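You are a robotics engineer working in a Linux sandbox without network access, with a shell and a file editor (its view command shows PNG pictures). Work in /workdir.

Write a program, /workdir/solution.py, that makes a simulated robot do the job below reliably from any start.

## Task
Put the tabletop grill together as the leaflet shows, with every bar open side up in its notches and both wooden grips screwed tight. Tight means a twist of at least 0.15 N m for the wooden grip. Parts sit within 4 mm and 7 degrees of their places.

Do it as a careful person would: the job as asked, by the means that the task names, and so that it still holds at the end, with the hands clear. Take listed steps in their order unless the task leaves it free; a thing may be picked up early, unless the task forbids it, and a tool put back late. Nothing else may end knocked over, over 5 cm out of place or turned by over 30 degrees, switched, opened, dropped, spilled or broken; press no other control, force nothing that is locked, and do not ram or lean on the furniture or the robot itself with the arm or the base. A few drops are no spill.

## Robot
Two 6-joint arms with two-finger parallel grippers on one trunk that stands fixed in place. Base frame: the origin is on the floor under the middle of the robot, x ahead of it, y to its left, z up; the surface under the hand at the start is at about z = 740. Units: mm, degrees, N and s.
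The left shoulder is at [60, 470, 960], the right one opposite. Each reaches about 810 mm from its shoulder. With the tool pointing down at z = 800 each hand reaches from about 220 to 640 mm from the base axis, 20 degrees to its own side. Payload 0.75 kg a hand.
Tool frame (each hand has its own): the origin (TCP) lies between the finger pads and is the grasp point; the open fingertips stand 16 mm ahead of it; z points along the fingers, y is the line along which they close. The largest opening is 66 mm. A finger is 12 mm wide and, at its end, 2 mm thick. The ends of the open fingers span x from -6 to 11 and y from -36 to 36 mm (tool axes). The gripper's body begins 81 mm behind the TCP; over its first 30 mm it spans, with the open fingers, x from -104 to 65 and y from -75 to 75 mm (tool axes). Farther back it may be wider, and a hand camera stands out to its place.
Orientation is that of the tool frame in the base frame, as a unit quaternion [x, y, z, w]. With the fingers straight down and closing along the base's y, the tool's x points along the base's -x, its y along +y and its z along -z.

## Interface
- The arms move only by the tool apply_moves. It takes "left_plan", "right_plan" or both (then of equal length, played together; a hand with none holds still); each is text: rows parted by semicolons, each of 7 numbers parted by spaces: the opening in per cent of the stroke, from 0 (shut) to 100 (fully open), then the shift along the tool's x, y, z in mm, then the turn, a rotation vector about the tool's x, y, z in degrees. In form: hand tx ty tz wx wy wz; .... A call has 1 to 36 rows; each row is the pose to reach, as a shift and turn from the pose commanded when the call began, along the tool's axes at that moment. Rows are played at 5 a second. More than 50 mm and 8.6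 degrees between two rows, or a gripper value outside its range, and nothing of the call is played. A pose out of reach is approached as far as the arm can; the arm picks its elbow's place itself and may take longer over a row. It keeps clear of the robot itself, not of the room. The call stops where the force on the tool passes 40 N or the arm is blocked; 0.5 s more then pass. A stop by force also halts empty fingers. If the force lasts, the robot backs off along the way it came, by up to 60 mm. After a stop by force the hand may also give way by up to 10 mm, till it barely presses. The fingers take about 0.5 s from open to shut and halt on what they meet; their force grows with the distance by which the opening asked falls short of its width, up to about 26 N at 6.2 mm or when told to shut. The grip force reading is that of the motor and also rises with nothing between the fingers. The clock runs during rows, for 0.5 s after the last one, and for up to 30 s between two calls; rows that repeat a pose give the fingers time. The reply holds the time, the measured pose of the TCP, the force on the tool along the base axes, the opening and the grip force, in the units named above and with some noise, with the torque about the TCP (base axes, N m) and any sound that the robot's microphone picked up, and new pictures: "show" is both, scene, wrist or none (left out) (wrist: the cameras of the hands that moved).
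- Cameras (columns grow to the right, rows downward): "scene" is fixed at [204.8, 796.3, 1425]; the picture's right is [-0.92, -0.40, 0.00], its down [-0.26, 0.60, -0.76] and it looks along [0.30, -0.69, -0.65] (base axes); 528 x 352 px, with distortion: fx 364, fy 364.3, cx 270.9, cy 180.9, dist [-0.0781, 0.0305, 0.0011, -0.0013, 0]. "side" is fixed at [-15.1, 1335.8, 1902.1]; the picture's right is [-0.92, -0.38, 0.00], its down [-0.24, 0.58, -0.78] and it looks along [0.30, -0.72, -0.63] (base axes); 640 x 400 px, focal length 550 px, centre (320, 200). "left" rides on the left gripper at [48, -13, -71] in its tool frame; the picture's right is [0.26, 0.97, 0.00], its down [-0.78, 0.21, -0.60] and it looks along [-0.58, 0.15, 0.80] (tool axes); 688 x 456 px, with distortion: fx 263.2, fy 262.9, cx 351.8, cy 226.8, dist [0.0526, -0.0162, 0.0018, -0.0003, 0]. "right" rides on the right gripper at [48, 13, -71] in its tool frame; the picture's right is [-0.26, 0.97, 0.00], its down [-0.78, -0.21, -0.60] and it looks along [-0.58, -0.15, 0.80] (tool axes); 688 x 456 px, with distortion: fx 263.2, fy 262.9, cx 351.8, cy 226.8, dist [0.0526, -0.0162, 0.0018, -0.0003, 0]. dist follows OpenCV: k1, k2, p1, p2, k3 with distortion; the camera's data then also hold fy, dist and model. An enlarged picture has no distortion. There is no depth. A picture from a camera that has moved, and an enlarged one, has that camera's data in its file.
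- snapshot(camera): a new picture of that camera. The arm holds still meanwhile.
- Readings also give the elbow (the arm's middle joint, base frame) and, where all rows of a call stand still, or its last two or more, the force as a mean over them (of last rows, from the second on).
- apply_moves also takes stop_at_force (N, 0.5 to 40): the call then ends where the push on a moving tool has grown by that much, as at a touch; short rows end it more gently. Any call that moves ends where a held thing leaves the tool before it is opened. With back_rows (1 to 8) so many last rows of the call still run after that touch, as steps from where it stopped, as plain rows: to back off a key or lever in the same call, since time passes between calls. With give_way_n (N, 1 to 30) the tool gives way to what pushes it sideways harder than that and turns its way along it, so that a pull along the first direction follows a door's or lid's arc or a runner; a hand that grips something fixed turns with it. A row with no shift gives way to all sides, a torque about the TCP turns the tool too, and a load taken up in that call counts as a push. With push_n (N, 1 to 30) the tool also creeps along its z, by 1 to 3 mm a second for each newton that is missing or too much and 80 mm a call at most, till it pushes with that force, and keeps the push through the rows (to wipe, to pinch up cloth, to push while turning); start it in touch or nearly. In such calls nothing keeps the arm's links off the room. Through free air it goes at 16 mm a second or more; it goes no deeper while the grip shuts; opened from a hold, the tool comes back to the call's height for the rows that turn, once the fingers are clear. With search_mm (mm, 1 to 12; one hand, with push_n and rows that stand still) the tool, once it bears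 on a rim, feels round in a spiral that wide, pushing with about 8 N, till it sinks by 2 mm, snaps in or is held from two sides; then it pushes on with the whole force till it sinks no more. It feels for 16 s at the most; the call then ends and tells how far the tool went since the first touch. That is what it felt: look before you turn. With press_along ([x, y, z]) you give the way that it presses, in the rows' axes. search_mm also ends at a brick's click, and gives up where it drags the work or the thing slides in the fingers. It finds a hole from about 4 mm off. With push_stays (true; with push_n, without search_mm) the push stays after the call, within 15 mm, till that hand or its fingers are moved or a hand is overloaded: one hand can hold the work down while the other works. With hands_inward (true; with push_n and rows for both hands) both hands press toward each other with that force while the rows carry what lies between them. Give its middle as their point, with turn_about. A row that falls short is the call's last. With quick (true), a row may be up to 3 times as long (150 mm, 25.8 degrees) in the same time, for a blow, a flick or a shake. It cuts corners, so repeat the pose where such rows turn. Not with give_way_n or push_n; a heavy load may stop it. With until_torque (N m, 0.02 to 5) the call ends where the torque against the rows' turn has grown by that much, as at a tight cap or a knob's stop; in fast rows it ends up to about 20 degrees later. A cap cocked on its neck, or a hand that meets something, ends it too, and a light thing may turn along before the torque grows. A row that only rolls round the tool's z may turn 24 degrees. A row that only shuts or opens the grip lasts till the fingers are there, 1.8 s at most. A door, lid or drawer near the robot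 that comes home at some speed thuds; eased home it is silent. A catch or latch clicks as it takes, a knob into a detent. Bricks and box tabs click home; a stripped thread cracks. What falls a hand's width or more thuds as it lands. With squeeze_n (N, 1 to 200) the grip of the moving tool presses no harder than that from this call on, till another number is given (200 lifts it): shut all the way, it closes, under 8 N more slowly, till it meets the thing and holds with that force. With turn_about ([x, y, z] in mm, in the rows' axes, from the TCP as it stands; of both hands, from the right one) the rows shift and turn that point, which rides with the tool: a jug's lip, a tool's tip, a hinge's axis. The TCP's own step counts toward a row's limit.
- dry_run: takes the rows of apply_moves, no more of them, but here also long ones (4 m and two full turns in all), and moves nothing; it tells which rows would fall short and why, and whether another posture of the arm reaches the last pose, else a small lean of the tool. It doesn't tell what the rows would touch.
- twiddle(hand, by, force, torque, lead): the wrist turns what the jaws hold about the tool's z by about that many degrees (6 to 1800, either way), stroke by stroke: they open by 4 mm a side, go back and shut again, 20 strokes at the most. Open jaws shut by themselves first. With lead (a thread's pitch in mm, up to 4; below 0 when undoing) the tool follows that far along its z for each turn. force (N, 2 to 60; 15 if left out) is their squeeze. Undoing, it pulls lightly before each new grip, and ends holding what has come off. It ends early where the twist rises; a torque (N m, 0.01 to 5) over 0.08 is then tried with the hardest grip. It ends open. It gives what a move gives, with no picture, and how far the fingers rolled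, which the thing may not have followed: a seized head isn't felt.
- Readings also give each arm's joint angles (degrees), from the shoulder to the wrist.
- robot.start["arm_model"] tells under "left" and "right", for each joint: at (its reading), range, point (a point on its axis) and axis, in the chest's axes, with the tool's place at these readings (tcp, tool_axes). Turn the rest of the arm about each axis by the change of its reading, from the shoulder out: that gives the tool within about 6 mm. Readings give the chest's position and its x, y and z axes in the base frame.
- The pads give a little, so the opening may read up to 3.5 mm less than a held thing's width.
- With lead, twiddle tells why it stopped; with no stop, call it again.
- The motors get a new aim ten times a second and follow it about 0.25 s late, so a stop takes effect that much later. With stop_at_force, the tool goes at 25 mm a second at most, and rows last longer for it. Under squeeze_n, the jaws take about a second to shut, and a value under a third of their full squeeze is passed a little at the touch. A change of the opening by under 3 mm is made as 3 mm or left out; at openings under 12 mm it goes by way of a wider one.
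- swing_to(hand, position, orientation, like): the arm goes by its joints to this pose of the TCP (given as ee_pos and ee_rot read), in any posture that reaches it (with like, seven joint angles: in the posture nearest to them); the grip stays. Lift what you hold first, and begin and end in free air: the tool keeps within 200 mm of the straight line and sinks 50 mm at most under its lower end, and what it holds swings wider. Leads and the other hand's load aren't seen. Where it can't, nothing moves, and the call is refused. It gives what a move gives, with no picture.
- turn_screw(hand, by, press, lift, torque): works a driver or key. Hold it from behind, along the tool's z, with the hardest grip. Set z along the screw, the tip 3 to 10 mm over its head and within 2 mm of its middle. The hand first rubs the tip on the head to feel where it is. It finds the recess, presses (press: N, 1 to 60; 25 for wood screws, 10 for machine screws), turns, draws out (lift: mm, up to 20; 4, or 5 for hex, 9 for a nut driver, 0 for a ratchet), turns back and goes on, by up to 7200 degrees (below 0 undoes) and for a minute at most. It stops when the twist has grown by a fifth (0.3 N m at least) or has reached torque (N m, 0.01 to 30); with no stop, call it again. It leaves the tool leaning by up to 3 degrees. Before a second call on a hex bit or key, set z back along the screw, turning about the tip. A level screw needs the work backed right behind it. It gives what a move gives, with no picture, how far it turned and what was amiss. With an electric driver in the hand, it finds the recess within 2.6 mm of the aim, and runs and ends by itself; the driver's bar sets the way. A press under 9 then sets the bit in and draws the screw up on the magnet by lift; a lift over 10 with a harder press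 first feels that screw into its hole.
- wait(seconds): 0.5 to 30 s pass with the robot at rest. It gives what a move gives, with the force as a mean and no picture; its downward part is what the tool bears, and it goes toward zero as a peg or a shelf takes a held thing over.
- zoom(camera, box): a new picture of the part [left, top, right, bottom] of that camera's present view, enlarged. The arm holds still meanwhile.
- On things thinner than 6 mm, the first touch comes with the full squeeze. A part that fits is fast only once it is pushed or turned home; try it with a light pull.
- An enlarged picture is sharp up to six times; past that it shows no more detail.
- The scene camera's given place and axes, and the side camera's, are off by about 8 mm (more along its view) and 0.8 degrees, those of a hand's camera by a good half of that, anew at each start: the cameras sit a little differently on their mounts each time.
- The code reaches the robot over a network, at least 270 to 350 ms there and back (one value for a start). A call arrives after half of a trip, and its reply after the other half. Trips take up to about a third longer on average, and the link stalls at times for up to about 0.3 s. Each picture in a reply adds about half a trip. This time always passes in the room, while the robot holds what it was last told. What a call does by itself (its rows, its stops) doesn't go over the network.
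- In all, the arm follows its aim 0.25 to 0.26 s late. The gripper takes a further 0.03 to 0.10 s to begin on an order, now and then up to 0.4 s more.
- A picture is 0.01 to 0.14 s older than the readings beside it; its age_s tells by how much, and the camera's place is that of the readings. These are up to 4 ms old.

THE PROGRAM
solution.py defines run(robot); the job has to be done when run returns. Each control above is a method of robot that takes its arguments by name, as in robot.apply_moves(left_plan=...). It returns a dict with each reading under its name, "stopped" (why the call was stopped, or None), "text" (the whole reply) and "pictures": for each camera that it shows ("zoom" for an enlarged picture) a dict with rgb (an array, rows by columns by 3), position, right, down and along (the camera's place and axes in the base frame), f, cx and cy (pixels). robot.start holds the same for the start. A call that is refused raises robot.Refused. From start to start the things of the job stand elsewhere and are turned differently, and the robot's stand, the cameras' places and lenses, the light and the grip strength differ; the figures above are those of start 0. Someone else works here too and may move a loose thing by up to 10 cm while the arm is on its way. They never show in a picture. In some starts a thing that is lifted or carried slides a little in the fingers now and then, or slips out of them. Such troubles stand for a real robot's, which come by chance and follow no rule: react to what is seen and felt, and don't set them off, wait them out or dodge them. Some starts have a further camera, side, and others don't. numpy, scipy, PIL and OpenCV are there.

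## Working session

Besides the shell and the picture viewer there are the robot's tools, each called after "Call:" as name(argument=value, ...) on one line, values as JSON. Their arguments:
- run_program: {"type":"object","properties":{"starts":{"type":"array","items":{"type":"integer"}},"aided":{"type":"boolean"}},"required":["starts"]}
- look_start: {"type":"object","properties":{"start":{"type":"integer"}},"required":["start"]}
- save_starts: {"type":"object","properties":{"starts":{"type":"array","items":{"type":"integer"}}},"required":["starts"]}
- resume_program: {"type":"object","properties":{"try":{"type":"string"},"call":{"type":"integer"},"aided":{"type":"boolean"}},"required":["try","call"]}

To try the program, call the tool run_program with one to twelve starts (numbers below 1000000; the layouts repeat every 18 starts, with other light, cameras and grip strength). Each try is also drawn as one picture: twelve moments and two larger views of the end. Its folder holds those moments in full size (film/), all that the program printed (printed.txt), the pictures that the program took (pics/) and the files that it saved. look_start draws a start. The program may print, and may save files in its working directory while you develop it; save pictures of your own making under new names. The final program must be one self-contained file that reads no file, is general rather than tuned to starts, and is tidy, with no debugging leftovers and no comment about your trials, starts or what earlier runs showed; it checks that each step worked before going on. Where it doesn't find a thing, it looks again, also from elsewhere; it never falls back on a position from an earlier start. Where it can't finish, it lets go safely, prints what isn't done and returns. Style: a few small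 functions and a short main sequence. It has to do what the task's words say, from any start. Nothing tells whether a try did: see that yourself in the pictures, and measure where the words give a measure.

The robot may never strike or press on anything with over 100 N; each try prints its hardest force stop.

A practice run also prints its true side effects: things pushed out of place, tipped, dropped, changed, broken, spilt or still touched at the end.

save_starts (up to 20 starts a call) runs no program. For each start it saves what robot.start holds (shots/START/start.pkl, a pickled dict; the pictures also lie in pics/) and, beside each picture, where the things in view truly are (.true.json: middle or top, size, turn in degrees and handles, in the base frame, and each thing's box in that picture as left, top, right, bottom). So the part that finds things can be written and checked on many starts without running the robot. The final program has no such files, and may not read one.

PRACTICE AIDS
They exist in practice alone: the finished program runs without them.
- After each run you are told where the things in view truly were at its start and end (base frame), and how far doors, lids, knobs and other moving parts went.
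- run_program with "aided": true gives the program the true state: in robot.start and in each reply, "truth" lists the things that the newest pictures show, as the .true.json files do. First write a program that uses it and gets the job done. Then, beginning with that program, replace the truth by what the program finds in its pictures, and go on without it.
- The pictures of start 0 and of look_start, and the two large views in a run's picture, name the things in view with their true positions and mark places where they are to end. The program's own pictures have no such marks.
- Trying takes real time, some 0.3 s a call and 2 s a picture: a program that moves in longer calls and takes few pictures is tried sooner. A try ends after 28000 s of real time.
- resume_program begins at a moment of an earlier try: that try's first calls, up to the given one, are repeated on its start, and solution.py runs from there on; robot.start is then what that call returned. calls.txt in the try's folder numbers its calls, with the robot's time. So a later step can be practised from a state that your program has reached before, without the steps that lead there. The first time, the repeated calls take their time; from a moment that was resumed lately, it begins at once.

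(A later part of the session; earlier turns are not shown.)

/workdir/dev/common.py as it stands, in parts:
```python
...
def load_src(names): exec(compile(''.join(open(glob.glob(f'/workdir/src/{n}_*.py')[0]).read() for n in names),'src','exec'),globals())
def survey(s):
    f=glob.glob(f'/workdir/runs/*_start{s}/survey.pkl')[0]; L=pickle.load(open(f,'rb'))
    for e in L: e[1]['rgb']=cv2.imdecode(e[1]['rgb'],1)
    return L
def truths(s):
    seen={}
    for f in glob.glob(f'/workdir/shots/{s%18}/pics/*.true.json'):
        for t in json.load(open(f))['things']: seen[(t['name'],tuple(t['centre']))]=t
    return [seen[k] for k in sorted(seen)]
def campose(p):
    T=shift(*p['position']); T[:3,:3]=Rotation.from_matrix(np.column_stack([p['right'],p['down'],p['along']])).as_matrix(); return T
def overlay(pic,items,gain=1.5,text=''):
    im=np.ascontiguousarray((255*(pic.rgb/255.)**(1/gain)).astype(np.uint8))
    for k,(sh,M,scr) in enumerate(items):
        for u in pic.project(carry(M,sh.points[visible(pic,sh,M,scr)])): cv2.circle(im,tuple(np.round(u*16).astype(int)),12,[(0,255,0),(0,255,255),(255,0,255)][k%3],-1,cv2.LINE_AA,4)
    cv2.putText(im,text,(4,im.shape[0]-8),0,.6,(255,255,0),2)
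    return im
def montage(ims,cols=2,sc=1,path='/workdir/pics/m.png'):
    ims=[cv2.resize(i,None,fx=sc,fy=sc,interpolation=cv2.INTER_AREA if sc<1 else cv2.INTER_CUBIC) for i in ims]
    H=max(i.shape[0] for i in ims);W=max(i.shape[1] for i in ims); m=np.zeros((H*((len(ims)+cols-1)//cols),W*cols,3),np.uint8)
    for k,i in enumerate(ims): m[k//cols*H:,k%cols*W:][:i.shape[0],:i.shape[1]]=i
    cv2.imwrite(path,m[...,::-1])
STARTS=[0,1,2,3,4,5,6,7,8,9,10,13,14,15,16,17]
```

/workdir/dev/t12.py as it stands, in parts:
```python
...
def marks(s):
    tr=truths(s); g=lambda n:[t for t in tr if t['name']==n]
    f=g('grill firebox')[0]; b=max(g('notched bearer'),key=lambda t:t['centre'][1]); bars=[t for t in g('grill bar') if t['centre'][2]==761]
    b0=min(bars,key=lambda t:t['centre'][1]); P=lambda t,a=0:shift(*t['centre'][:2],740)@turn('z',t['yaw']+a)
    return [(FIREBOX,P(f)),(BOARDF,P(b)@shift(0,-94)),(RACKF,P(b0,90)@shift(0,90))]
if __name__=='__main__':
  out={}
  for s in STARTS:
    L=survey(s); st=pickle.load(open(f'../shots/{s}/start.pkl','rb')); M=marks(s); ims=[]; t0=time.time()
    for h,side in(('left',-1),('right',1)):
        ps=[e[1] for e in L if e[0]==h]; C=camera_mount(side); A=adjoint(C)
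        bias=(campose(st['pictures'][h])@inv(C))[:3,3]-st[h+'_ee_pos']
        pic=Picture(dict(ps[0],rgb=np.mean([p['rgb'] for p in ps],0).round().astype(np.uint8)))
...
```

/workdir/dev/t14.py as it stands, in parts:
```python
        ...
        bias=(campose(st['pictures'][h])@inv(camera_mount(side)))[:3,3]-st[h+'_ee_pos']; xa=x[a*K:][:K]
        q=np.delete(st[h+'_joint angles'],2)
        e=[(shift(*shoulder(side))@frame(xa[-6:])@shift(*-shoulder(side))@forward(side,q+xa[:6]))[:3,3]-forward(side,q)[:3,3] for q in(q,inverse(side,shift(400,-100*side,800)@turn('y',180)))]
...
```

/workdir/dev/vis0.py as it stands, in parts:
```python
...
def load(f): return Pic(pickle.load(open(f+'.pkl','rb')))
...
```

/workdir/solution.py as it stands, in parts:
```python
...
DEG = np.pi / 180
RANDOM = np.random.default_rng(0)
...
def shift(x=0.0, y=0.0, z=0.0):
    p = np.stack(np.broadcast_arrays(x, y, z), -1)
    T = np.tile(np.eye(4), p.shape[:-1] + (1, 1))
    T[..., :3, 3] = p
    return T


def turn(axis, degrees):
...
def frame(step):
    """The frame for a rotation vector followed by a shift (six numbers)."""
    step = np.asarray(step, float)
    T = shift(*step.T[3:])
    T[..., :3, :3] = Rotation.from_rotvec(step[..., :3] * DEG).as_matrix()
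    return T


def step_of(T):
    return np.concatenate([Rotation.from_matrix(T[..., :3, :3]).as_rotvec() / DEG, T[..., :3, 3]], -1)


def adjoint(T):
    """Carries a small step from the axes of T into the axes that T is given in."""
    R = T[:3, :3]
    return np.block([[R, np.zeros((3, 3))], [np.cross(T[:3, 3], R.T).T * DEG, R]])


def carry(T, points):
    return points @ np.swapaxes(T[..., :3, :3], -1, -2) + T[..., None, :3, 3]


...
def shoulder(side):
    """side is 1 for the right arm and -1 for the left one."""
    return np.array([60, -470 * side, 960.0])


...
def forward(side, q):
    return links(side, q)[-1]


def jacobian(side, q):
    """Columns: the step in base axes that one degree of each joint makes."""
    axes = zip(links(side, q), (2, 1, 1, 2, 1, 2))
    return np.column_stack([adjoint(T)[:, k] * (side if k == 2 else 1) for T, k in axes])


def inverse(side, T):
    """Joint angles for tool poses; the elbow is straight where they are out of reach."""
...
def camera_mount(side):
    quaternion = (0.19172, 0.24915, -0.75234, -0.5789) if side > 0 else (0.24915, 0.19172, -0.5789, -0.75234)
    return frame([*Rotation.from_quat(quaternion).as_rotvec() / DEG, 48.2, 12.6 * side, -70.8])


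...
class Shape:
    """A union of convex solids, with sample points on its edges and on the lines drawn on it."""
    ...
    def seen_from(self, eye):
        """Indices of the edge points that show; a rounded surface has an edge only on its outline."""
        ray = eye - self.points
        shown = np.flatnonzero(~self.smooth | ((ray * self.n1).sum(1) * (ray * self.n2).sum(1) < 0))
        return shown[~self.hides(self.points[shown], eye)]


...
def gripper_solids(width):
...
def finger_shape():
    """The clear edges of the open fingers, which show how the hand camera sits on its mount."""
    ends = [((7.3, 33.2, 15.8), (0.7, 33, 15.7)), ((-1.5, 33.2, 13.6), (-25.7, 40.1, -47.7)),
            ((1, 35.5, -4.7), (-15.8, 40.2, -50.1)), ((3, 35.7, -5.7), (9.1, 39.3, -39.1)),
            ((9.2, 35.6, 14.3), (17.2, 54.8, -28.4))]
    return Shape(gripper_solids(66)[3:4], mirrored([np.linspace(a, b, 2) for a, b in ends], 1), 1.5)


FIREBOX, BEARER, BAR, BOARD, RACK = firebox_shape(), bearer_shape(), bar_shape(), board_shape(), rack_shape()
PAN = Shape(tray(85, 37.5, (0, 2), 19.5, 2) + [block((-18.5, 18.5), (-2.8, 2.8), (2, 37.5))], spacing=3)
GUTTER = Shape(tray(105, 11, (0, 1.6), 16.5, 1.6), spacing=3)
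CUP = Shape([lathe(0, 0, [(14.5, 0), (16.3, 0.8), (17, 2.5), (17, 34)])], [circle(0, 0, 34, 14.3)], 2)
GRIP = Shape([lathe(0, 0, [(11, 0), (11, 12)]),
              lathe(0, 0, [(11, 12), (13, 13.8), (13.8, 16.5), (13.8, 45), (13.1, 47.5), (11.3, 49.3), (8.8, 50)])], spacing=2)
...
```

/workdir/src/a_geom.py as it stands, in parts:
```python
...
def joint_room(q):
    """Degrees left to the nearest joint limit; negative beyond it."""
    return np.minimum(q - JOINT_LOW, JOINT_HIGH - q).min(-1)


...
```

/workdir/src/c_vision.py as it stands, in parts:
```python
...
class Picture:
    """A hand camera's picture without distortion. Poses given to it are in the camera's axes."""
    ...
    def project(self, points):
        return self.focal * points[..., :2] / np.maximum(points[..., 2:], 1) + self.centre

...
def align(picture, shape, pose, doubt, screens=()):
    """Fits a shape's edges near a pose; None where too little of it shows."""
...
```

```bash
cd /workdir
cd src && cat > d_world.py <<'E'
# ---------------------------------------------------------------- what is known of arms and things

FINGERS = finger_shape()
LYING = (0.3, 0.3, 1.0, 1.5, 1.5, 0.5)
FLAT = (0.02, 0.02, 0.5, 1.5, 1.5, 0.05)


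@functools.lru_cache(None)
def gripper_shape(width):
    return Shape(gripper_solids(width), spacing=50)


def variance(spread):
    return np.diag(np.square(np.array(spread, float)))


class Arm:
    """An arm's readings and errors: offsets of its six joints, of its base and of its camera."""

    def __init__(self, name, start):
        self.name, self.side = name, 1 if name == "right" else -1
        self.errors, self.slot, self.mount = np.zeros(18), None, camera_mount(self.side)
        self.aim, self.opening, self.held = None, 66.0, None
        self.read(start)
        self.bias = (self.given_tool(start["pictures"][name]) - forward(self.side, self.q))[:3, 3]

    def read(self, reply):
        """The joint readings are coarse, so the finer reading of the tool's place sharpens them."""
        q = np.delete(reply[self.name + "_joint angles"], 2)
        tcp = forward(self.side, q)[:3, 3]
        J = (adjoint(shift(*-tcp)) @ jacobian(self.side, q))[3:]
        self.q = q + np.linalg.pinv(J) @ (reply[self.name + "_ee_pos"] - tcp)
        self.width = reply[self.name + "_grip_width"]

    def given_tool(self, data):
        axes = Rotation.from_matrix(np.column_stack([data["right"], data["down"], data["along"]]))
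        return frame([*axes.as_rotvec() / DEG, *data["position"]]) @ inv(self.mount)

    def base(self):
        return shift(*shoulder(self.side)) @ frame(self.errors[6:12]) @ shift(*-shoulder(self.side))

    def tool(self, q=None):
        """Where the tool truly is at these joint readings."""
        return self.base() @ forward(self.side, (self.q if q is None else q) + self.errors[:6])

    def joints(self, tool):
        """The joint readings at which the tool truly is at this pose."""
        return inverse(self.side, inv(self.base()) @ tool) - self.errors[:6]

    def lens(self):
        return self.mount @ frame(self.errors[12:])

    def tool_slopes(self, q):
        return np.hstack([jacobian(self.side, q + self.errors[:6]), adjoint(shift(*shoulder(self.side))), np.zeros((6, 6))])

    def first_doubt(self):
        """The hand may be turned by some degrees against its reading, but is shifted by some millimetres only."""
        doubt = variance([1.2, 0.8, 0.8, 2.5, 2, 2.5, 0.15, 0.15, 0.05, 2, 2, 1.2, 0.5, 0.5, 0.5, 4, 4, 8])
        middle = shift(400, -100 * self.side, 800)
        G = (adjoint(inv(middle)) @ self.tool_slopes(inverse(self.side, middle @ turn("y", 180))))[3:]
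        return inv(inv(doubt) + G.T @ G / 5 ** 2)


class Thing:
    """pose is in the base frame, in the tool's axes while an arm holds the thing, and None while it is lost."""

    def __init__(self, kind):
        self.kind, self.shape = kind, kind.shape
        self.pose, self.holder, self.slot = None, None, None

    def where(self):
        return self.holder.tool() @ self.pose if self.holder else self.pose


View = collections.namedtuple("View", "picture arm q width")


def camera_of(view):
    return view.arm.tool(view.q) @ view.arm.lens()


class World:
    """A Kalman filter over the errors of both arms and the poses of all things."""

    def __init__(self, arms, things):
        self.arms, self.things = arms, things
        ends = np.cumsum([18] * len(arms) + [6] * len(things))
        for member, first, end in zip(arms + things, [0, *ends], ends):
            member.slot = slice(first, end)
        self.doubt = np.eye(ends[-1])
        for arm in arms:
            self.doubt[arm.slot, arm.slot] = arm.first_doubt()

    def known(self, *but):
        return [thing for thing in self.things if thing.pose is not None and thing not in but]

    def put(self, thing, pose, spread):
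        """Starts anew on a thing's pose; spread is along the base's axes, or the tool's for a held thing."""
        thing.pose = pose
        self.doubt[thing.slot] = self.doubt[:, thing.slot] = 0
        self.loosen(thing, spread)

    def loosen(self, thing, spread):
        self.doubt[thing.slot, thing.slot] += self.own_axes(thing, spread)

    def own_axes(self, thing, spread):
        middle = carry(thing.pose, thing.shape.middle[None])[0]
        A = adjoint(inv(thing.pose) @ shift(*middle))
        return A @ variance(spread) @ A.T

    def relative(self, view, thing):
        """A thing's pose in a view, and how it depends on all unknowns."""
        camera, G = camera_of(view), np.zeros((6, len(self.doubt)))
        place = view.arm.tool(view.q) @ thing.pose if thing.holder is view.arm else thing.where()
        A = adjoint(inv(place))
        G[:, thing.slot] = np.eye(6)
        G[:, view.arm.slot][:, 12:] = -A @ adjoint(camera)
        if thing.holder is not view.arm:
            G[:, view.arm.slot] -= A @ view.arm.tool_slopes(view.q)
            if thing.holder:
                G[:, thing.holder.slot] += A @ thing.holder.tool_slopes(thing.holder.q)
        return inv(camera) @ place, G

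    def screens(self, view, thing):
        """Whatever may stand between the camera and a thing."""
        back = inv(camera_of(view))
        hands = [(gripper_shape(round(view.width)), inv(view.arm.lens()), 1.0)]
        hands += [(gripper_shape(round(arm.width)), back @ arm.tool(), 3.0) for arm in self.arms if arm is not view.arm]
        return hands + [(other.shape, back @ other.where(), -0.3) for other in self.known(thing)]

    def fit(self, view, thing, spread):
        pose, G = self.relative(view, thing)
        doubt = G @ self.doubt @ G.T + self.own_axes(thing, spread)
        return align(view.picture, thing.shape, pose, doubt, self.screens(view, thing))

    def learn(self, view, thing, fit, spread=None):
        """Takes a fit in. One that contradicts what was known shows that the thing has moved by up to spread."""
        H, noise, total = fit.information, self.own_axes(thing, (0.05, 0.05, 0.05, 0.2, 0.2, 0.2)), 0
        pose, G = self.relative(view, thing)
        gap = step_of(inv(pose) @ fit.pose)
        if spread and gap @ solve(np.eye(6) + H @ (G @ self.doubt @ G.T + noise), H @ gap) > 20:
            self.loosen(thing, spread)
        for _ in range(3):
            gain = self.doubt @ G.T @ inv(np.eye(6) + H @ (G @ self.doubt @ G.T + noise))
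            change = gain @ (fit.pull + H @ (gap + (G * total).sum(1))) - total
            total = total + change
            for arm in self.arms:
                arm.errors += change[arm.slot]
            for other in self.known():
                other.pose = other.pose @ frame(change[other.slot])
            shrink = gain @ H @ G @ self.doubt
            pose, G = self.relative(view, thing)
            gap = step_of(inv(pose) @ fit.pose)
        self.doubt -= (shrink + shrink.T) / 2

    def learn_mount(self, arm, pictures):
        """The fingers alone stay sharp in the mean of an arm's pictures."""
        picture = Picture(dict(pictures[0], rgb=np.mean([p["rgb"] for p in pictures], 0).astype(np.uint8)))
        mount = slice(arm.slot.start + 12, arm.slot.stop)
        A = adjoint(arm.mount)
        fit = max((align(picture, FINGERS, inv(arm.mount @ shift(z=z)), A @ self.doubt[mount, mount] @ A.T)
                   for z in (-8, 0, 8)), key=lambda fit: fit.quality)
        arm.errors[12:] = step_of(inv(fit.pose @ arm.mount))
        self.doubt[mount, mount] = variance((0.25, 0.25, 0.25, 0.35, 0.35, 0.4))
        return fit.quality > 0.65


E
cat > /workdir/dev/t15.py <<'E'
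# colours and match quality at the true poses
exec(open('t12.py').read().split("if __name__")[0].replace("'abc'","'abcd'"))
K=collections.namedtuple('K','name shape')
SH={'coal pan':PAN,'grease cup':CUP,'grease gutter':GUTTER,'notched bearer':BEARER,'grill bar':BAR,'wooden grip':GRIP}
def truepose(t):
    sh=SH[t['name']]; R=turn('z',t['yaw']+(90 if sh is BAR else 0))
    if sh is GRIP and t['tilt']: R=R@turn('y',t['tilt'])
    if sh is BAR: return shift(*t['centre'])@R@shift(z=-6.5)
    return shift(*t['centre'])@R@shift(*-sh.middle)
def build(s):
    L=survey(s); st=pickle.load(open(f'../shots/{s}/start.pkl','rb')); arms=[Arm(h,st) for h in('left','right')]
    for a in arms: a.q=np.array([10,-20,100,0,90,0.])
    M=marks(s); lm=[Thing(K(n,m[0])) for n,m in zip(('firebox','board','rack'),M)]; tr=[t for t in truths(s) if t['name'] in SH]; parts=[Thing(K(t['name'],SH[t['name']])) for t in tr]
    w=World(arms,lm+parts); V=[]
    for t,m in zip(lm,M): w.put(t,m[1],(.02,.02,.7,1,1,.2))
    for a in arms:
        ps=[e[1] for e in L if e[0]==a.name]; w.learn_mount(a,ps); vs=[View(Picture(p),a,inverse(a.side,shift(*-a.bias)@a.given_tool(p)),66) for p in ps]; V+=vs
        for i in(0,4,5,6,7,1,2,3):
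            for t in lm:
                f=w.fit(vs[i],t,(.05,.05,.05,.3,.3,.3))
                if f and f.count>100 and f.quality>.58: w.learn(vs[i],t,f)
    lm[1].shape=BOARD; lm[2].shape=RACK
    for p,t in zip(parts,tr): w.put(p,truepose(t),(1,1,1,1,1,1))
    return w,V,lm,parts,tr
if __name__=='__main__':
  Q=collections.defaultdict(list); COL=collections.defaultdict(list); ims=[]
  for s in STARTS:
    w,V,lm,parts,tr=build(s)
    for v in V:
        for p,t in zip(parts+lm,tr+[{'tilt':0}]*3):
            f=w.fit(v,p,(.3,.3,.3,.5,.5,.5)); M=w.relative(v,p)[0]
            if not f or f.count<.6*len(p.shape.seen_from(inv(M)[:3,3])) or norm(M[:3,3])>520: continue
            n=p.kind.name+(' T' if t['tilt'] else ''); Q[n].append([f.quality,*(carry(inv(M)@f.pose,p.shape.middle[None])[0]-p.shape.middle)])
            X=p.shape.middle+RANDOM.uniform(-.3,.3,(30,3))*(p.shape.high-p.shape.low)
            if p.shape is BOARD: X=np.array([[x,y,8] for x in(-140,-100,0,100) for y in(-105,-15,35)],float)
            c=np.median(v.picture.at(v.picture.log,v.picture.project(carry(M,X))[None])[0],0); COL[n].append([c[0]-c[2],c[0]-c[1],c.mean()])
            if p.shape is BOARD:
                c=np.median(v.picture.at(v.picture.log,v.picture.project(carry(M,np.array([[180,y,0] for y in range(-100,100,10)],float)))[None])[0],0)
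                if c.min()>0: COL['table'].append([c[0]-c[2],c[0]-c[1],c.mean()])
            if t['tilt'] and p.shape is GRIP and norm(M[:3,3])<400:
                u=v.picture.project(carry(M,p.shape.middle[None]))[0]; im=overlay(v.picture,[(p.shape,f.pose,())] if len(ims)%2 else [],1.2); ims.append(cv2.getRectSubPix(im,(80,80),tuple(u)))
  for n in sorted(COL):
    if n in Q: q=np.array(Q[n]); print(n,len(q),'q',np.percentile(q[:,0],[2,10,50,90]),'off',np.median(q[:,1:],0),q[:,1:].std(0))
    print('    ',n,*np.percentile(COL[n],[2,50,98],axis=0).T)
  montage(ims[:32],8,2)
E
cd /workdir/dev; time OMP_NUM_THREADS=1 python t15.py
```

```text
board 17 q [0.68 0.74 0.81 0.87] off [-0.07 -0.06  0.01] [0.08 0.15 0.13]
     board [0.34 0.48 0.61] [0.12 0.21 0.24] [4.44 4.59 4.78]
coal pan 29 q [0.6  0.62 0.72 0.83] off [-0.15 -0.04 -0.05] [0.81 0.56 0.23]
     coal pan [0.14 0.19 0.28] [0.06 0.09 0.12] [4.04 4.5  4.87]
firebox 50 q [0.54 0.62 0.69 0.79] off [-0.06 -0.03 -0.05] [0.28 0.3  0.2 ]
     firebox [0.03 0.12 0.21] [0.01 0.05 0.11] [3.76 3.94 4.35]
grease cup 27 q [0.25 0.33 0.54 0.72] off [-0.02  0.09  0.07] [0.47 0.48 0.27]
     grease cup [0.66 1.19 1.36] [0.58 1.02 1.2 ] [3.41 3.57 4.53]
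grease gutter 38 q [0.53 0.64 0.8  0.92] off [ 0.06  0.13 -0.07] [0.24 0.73 0.36]
     grease gutter [0.08 0.15 0.43] [0.01 0.06 0.18] [4.13 4.6  4.89]
grill bar 230 q [0.64 0.7  0.87 0.96] off [-0.04 -0.13  0.13] [0.41 0.96 0.36]
     grill bar [-0.13  0.06  0.15] [-0.05  0.01  0.08] [4.11 4.65 5.05]
grill bar T 3 q [0.6  0.61 0.68 0.77] off [-0.29  3.33 -0.17] [0.25 1.23 0.67]
     grill bar T [0.1  0.1  0.12] [0.02 0.02 0.03] [5.28 5.35 5.37]
notched bearer 65 q [0.49 0.55 0.66 0.8 ] off [-0.01 -0.17  0.02] [0.32 0.33 0.18]
     notched bearer [0.17 0.26 0.38] [0.07 0.11 0.17] [3.45 3.87 4.38]
rack 19 q [0.62 0.64 0.77 0.84] off [-0.14  0.14 -0.11] [0.26 0.2  0.1 ]
     rack [-0.03  0.15  0.39] [-0.01  0.07  0.15] [4.11 4.64 5.02]
     table [0.13 0.68 0.81] [0.07 0.36 0.39] [4.09 4.68 4.78]
wooden grip 32 q [0.63 0.68 0.82 0.88] off [-0.1   0.3   0.21] [0.43 0.3  0.22]
     wooden grip [0.8  0.96 1.05] [0.38 0.42 0.47] [4.2  4.69 4.96]
wooden grip T 10 q [0.11 0.12 0.26 0.53] off [-0.06  0.22  0.04] [0.12 0.26 0.18]
     wooden grip T [0.77 0.84 0.94] [0.35 0.39 0.41] [4.53 4.7  4.86]
real	0m39.508s
user	0m40.188s
sys	0m0.880s
```

View /workdir/pics/m.png

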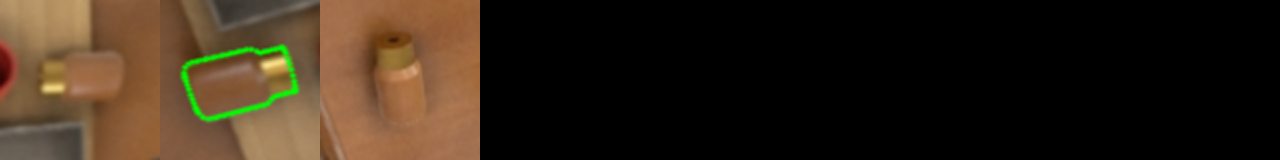

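```bash
cd /workdir; cat > dev/close_run.py <<'E'
import pickle
def views(side, target, dist, el0, el1, n=6000):
    az,el,spin=RANDOM.uniform(-180,180,n),RANDOM.uniform(el0,el1,n),RANDOM.uniform(-180,180,n)
    cam=shift(*target)@turn('z',az)@turn('y',90-el)@shift(z=dist)@turn('x',180)@turn('z',spin)@turn('x',-RANDOM.uniform(26,30,n))
    T=cam@inv(camera_mount(side)); q=inverse(side,T)
    P=carry(T,np.concatenate(gripper_solids(66)))
    ok=(joint_room(q)>2)&(P[...,2].min(1)>815)&(P[...,0].min(1)>120)&(P[...,1]*side<-230).all(1)&(abs(q[:,3])<110)
    return q[ok],az[ok]
def run(robot):
    log=[]
    def swing(h,side,q):
        T=forward(side,q)
        return robot.swing_to(hand=h,position=T[:3,3].tolist(),orientation=Rotation.from_matrix(T[:3,:3]).as_quat().tolist(),like=np.insert(q,2,0).tolist())
    home=np.array([10,-20,100,0,90,0.]); x=robot.start['truth']; f=[t for t in x if 'firebox' in t['name']][0]['centre'][:2]
    T={(415,-10):[('left',-1,(499,453,746))],(465,-10):[('left',-1,(555,444,752)),('right',1,(576,-475,756))],(616,85):[('left',-1,(500,546,755))],(422,34):[('right',1,(511,-527,754))]}[tuple(f)]
    for h,side in(('left',-1),('right',1)): swing(h,side,home)
    for h,side,t in T:
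        for a,d,e0,e1 in((180,220,70,89),(90,260,30,42),(-90,260,30,42),(180,260,30,42),(0,260,35,50),(135,260,28,40)):
            q,az=views(side,t,d,e0,e1)
            if not len(q): continue
            q0=q[(abs((az-a+180)%360-180)+.1*abs(q[:,3])).argmin()]
            try: swing(h,side,home); r=swing(h,side,q0)
            except robot.Refused as e: print(e); continue
            p=robot.snapshot(camera=h)['pictures'][h]; z=robot.zoom(camera=h,box=[194,0,494,199])['pictures']['zoom']; log+=[(h,p,None),(h,z,None)]
        swing(h,side,home)
    for e in log: e[1]['rgb']=cv2.imencode('.png',e[1]['rgb'])[1]
    pickle.dump(log,open('close.pkl','wb'))
E
cat src/a_geom.py src/b_shapes.py dev/close_run.py > solution.py
```

```text
(no output)
```

Call:
run_program(starts=[9,15,16], aided=true)

```text
start 9: the program ran to its end; ended at 44 s after 27 calls; force stops 0; side effects: none; picture: runs/012_start9/film.png
truly, at the start (base frame, mm): grill firebox middle [415.0, -10.0, 787.0], turned -90.0 degrees; grill bar middle [499.0, 453.0, 746.0], turned -78.0 degrees; grill bar middle [454.0, 375.0, 761.0], turned -87.0 degrees; grill bar middle [456.0, 345.0, 761.0], turned -87.0 degrees; grill bar middle [458.0, 315.0, 761.0], turned -87.0 degrees; grill bar middle [460.0, 285.0, 761.0], turned -87.0 degrees; grill bar middle [462.0, 255.0, 761.0], turned -87.0 degrees; grill bar middle [464.0, 225.0, 761.0], turned -87.0 degrees; notched bearer middle [395.0, -257.0, 766.0], turned -2.0 degrees; notched bearer middle [394.0, -295.0, 766.0], turned -2.0 degrees; grease gutter middle [392.0, -337.0, 756.0], turned -2.0 degrees; coal pan middle [330.0, -413.0, 767.0], turned -2.0 degrees; grease cup middle [458.0, -413.0, 765.0], turned -92.0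 degrees; wooden grip middle [516.0, -390.0, 773.0], turned -92.0 degrees; wooden grip middle [514.0, -440.0, 773.0], turned -92.0 degrees; grill bar board middle [458.0, 315.0, 751.0], turned -87.0 degrees
truly, at the end (base frame, mm): grill firebox middle [415.0, -10.0, 787.0], turned -90.0 degrees; grill bar middle [499.0, 453.0, 746.0], turned -78.0 degrees; grill bar middle [454.0, 375.0, 761.0], turned -87.0 degrees; grill bar middle [456.0, 345.0, 761.0], turned -87.0 degrees; grill bar middle [458.0, 315.0, 761.0], turned -87.0 degrees; grill bar middle [460.0, 285.0, 761.0], turned -87.0 degrees; grill bar middle [462.0, 255.0, 761.0], turned -87.0 degrees; grill bar middle [464.0, 225.0, 761.0], turned -87.0 degrees; notched bearer middle [395.0, -257.0, 766.0], turned -2.0 degrees; notched bearer middle [394.0, -295.0, 766.0], turned -2.0 degrees; grease gutter middle [392.0, -337.0, 756.0], turned -2.0 degrees; coal pan middle [330.0, -413.0, 767.0], turned -2.0 degrees; grease cup middle [458.0, -413.0, 765.0], turned -92.0 degrees; wooden grip middle [516.0, -390.0, 773.0], turned -92.0 degrees; wooden grip middle [514.0, -440.0, 773.0], turned -92.0 degrees; grill parts board middle [392.0, -351.0, 750.0], turned -92.0 degrees

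start 15: the program ran to its end; ended at 83 s after 52 calls; force stops 0; side effects: none; picture: runs/012_start15/film.png
truly, at the start (base frame, mm): grill firebox middle [465.0, -10.0, 787.0], turned -90.0 degrees; grill bar middle [555.0, 444.0, 752.0], turned 91.0 degrees; grill bar middle [458.0, 397.0, 761.0], turned -99.0 degrees; grill bar middle [453.0, 367.0, 761.0], turned -99.0 degrees; grill bar middle [448.0, 337.0, 761.0], turned -99.0 degrees; grill bar middle [444.0, 308.0, 761.0], turned -99.0 degrees; grill bar middle [439.0, 278.0, 761.0], turned -99.0 degrees; grill bar middle [435.0, 249.0, 761.0], turned -99.0 degrees; notched bearer middle [443.0, -257.0, 766.0], turned 3.0 degrees; notched bearer middle [445.0, -295.0, 766.0], turned 3.0 degrees; grease gutter middle [447.0, -337.0, 756.0], turned 3.0 degrees; coal pan middle [360.0, -444.0, 767.0], turned 177.0 degrees; grease cup middle [518.0, -408.0, 765.0], turned -87.0 degrees; wooden grip middle [574.0, -380.0, 773.0], turned -87.0 degrees; wooden grip middle [576.0, -475.0, 756.0], turned 172.0 degrees; grill parts board middle [447.0, -351.0, 750.0], turned -87.0 degrees
truly, at the end (base frame, mm): grill firebox middle [465.0, -10.0, 787.0], turned -90.0 degrees; grill bar middle [555.0, 444.0, 752.0], turned 91.0 degrees; grill bar middle [458.0, 397.0, 761.0], turned -99.0 degrees; grill bar middle [453.0, 367.0, 761.0], turned -99.0 degrees; grill bar middle [448.0, 337.0, 761.0], turned -99.0 degrees; grill bar middle [444.0, 308.0, 761.0], turned -99.0 degrees; grill bar middle [439.0, 278.0, 761.0], turned -99.0 degrees; grill bar middle [435.0, 249.0, 761.0], turned -99.0 degrees; notched bearer middle [443.0, -257.0, 766.0], turned 3.0 degrees; notched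 bearer middle [445.0, -295.0, 766.0], turned 3.0 degrees; grease gutter middle [447.0, -337.0, 756.0], turned 3.0 degrees; coal pan middle [360.0, -444.0, 767.0], turned 177.0 degrees; grease cup middle [518.0, -408.0, 765.0], turned -87.0 degrees; wooden grip middle [574.0, -380.0, 773.0], turned -87.0 degrees; wooden grip middle [576.0, -475.0, 756.0], turned 172.0 degrees; grill parts board middle [447.0, -351.0, 750.0], turned -87.0 degrees

start 16: the program ran to its end; ended at 41 s after 27 calls; force stops 0; side effects: none; picture: runs/012_start16/film.png
truly, at the start (base frame, mm): grill firebox middle [422.0, 34.0, 787.0], turned -88.0 degrees; grill bar middle [434.0, 468.0, 761.0], turned -96.0 degrees; grill bar middle [431.0, 438.0, 761.0], turned -96.0 degrees; grill bar middle [428.0, 408.0, 761.0], turned -96.0 degrees; grill bar middle [425.0, 378.0, 761.0], turned -96.0 degrees; grill bar middle [422.0, 348.0, 761.0], turned -96.0 degrees; grill bar middle [419.0, 318.0, 761.0], turned -96.0 degrees; grill bar middle [416.0, 288.0, 761.0], turned -96.0 degrees; notched bearer middle [400.0, -201.0, 766.0], turned 0.0 degrees; notched bearer middle [400.0, -239.0, 766.0], turned 0.0 degrees; grease gutter middle [400.0, -281.0, 756.0], turned 0.0 degrees; coal pan middle [301.0, -395.0, 767.0], turned -16.0 degrees; grease cup middle [469.0, -373.0, 765.0], turned 127.0 degrees; wooden grip middle [525.0, -330.0, 773.0], turned -90.0 degrees; wooden grip middle [511.0, -527.0, 754.0], turned 81.0 degrees; grill parts board middle [400.0, -295.0, 750.0], turned -90.0 degrees
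truly, at the end (base frame, mm): grill firebox middle [422.0, 34.0, 787.0], turned -88.0 degrees; grill bar middle [434.0, 468.0, 761.0], turned -96.0 degrees; grill bar middle [431.0, 438.0, 761.0], turned -96.0 degrees; grill bar middle [428.0, 408.0, 761.0], turned -96.0 degrees; grill bar middle [425.0, 378.0, 761.0], turned -96.0 degrees; grill bar middle [422.0, 348.0, 761.0], turned -96.0 degrees; grill bar middle [419.0, 318.0, 761.0], turned -96.0 degrees; grill bar middle [416.0, 288.0, 761.0], turned -96.0 degrees; notched bearer middle [400.0, -201.0, 766.0], turned 0.0 degrees; notched bearer middle [400.0, -239.0, 766.0], turned 0.0 degrees; grease gutter middle [400.0, -281.0, 756.0], turned 0.0 degrees; coal pan middle [301.0, -395.0, 767.0], turned -16.0 degrees; grease cup middle [469.0, -373.0, 765.0], turned 127.0 degrees; wooden grip middle [525.0, -330.0, 773.0], turned -90.0 degrees; wooden grip middle [511.0, -527.0, 754.0], turned 81.0 degrees; grill bar board middle [425.0, 378.0, 751.0], turned -96.0 degrees
```

```bash
cd /workdir; ls; ls src dev runs; wc -l src/*
```

```text
dev
pics
runs
shots
solution.py
src
start0
summ.py
dev:
ba0.py
cal.pkl
close_run.py
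common.py
e1.py
fb0.py
fing.py
fits.pkl
lib0.py
mk.sh
mont.py
parts0.py
plot.py
survey_run.py
t1.py
t10.py
t11.py
t12.py
t13.py
t14.py
t15.py
t2.py
t3.py
t4.py
t5.py
t6.py
t6b.py
t7.py
t8.py
vis0.py

runs:
002_start0
003_start0
004_start0
005_start12
006_start0
007_start11
008_start11
008_start12
009_start11
010_start0
010_start1
010_start2
010_start3
010_start4
010_start5
010_start6
010_start7
010_start8
011_start10
011_start13
011_start14
011_start15
011_start16
011_start17
011_start9
012_start15
012_start16
012_start9

src:
a_geom.py
b_shapes.py
c_vision.py
d_world.py
  125 src/a_geom.py
  143 src/b_shapes.py
  123 src/c_vision.py
  167 src/d_world.py
  558 total
```

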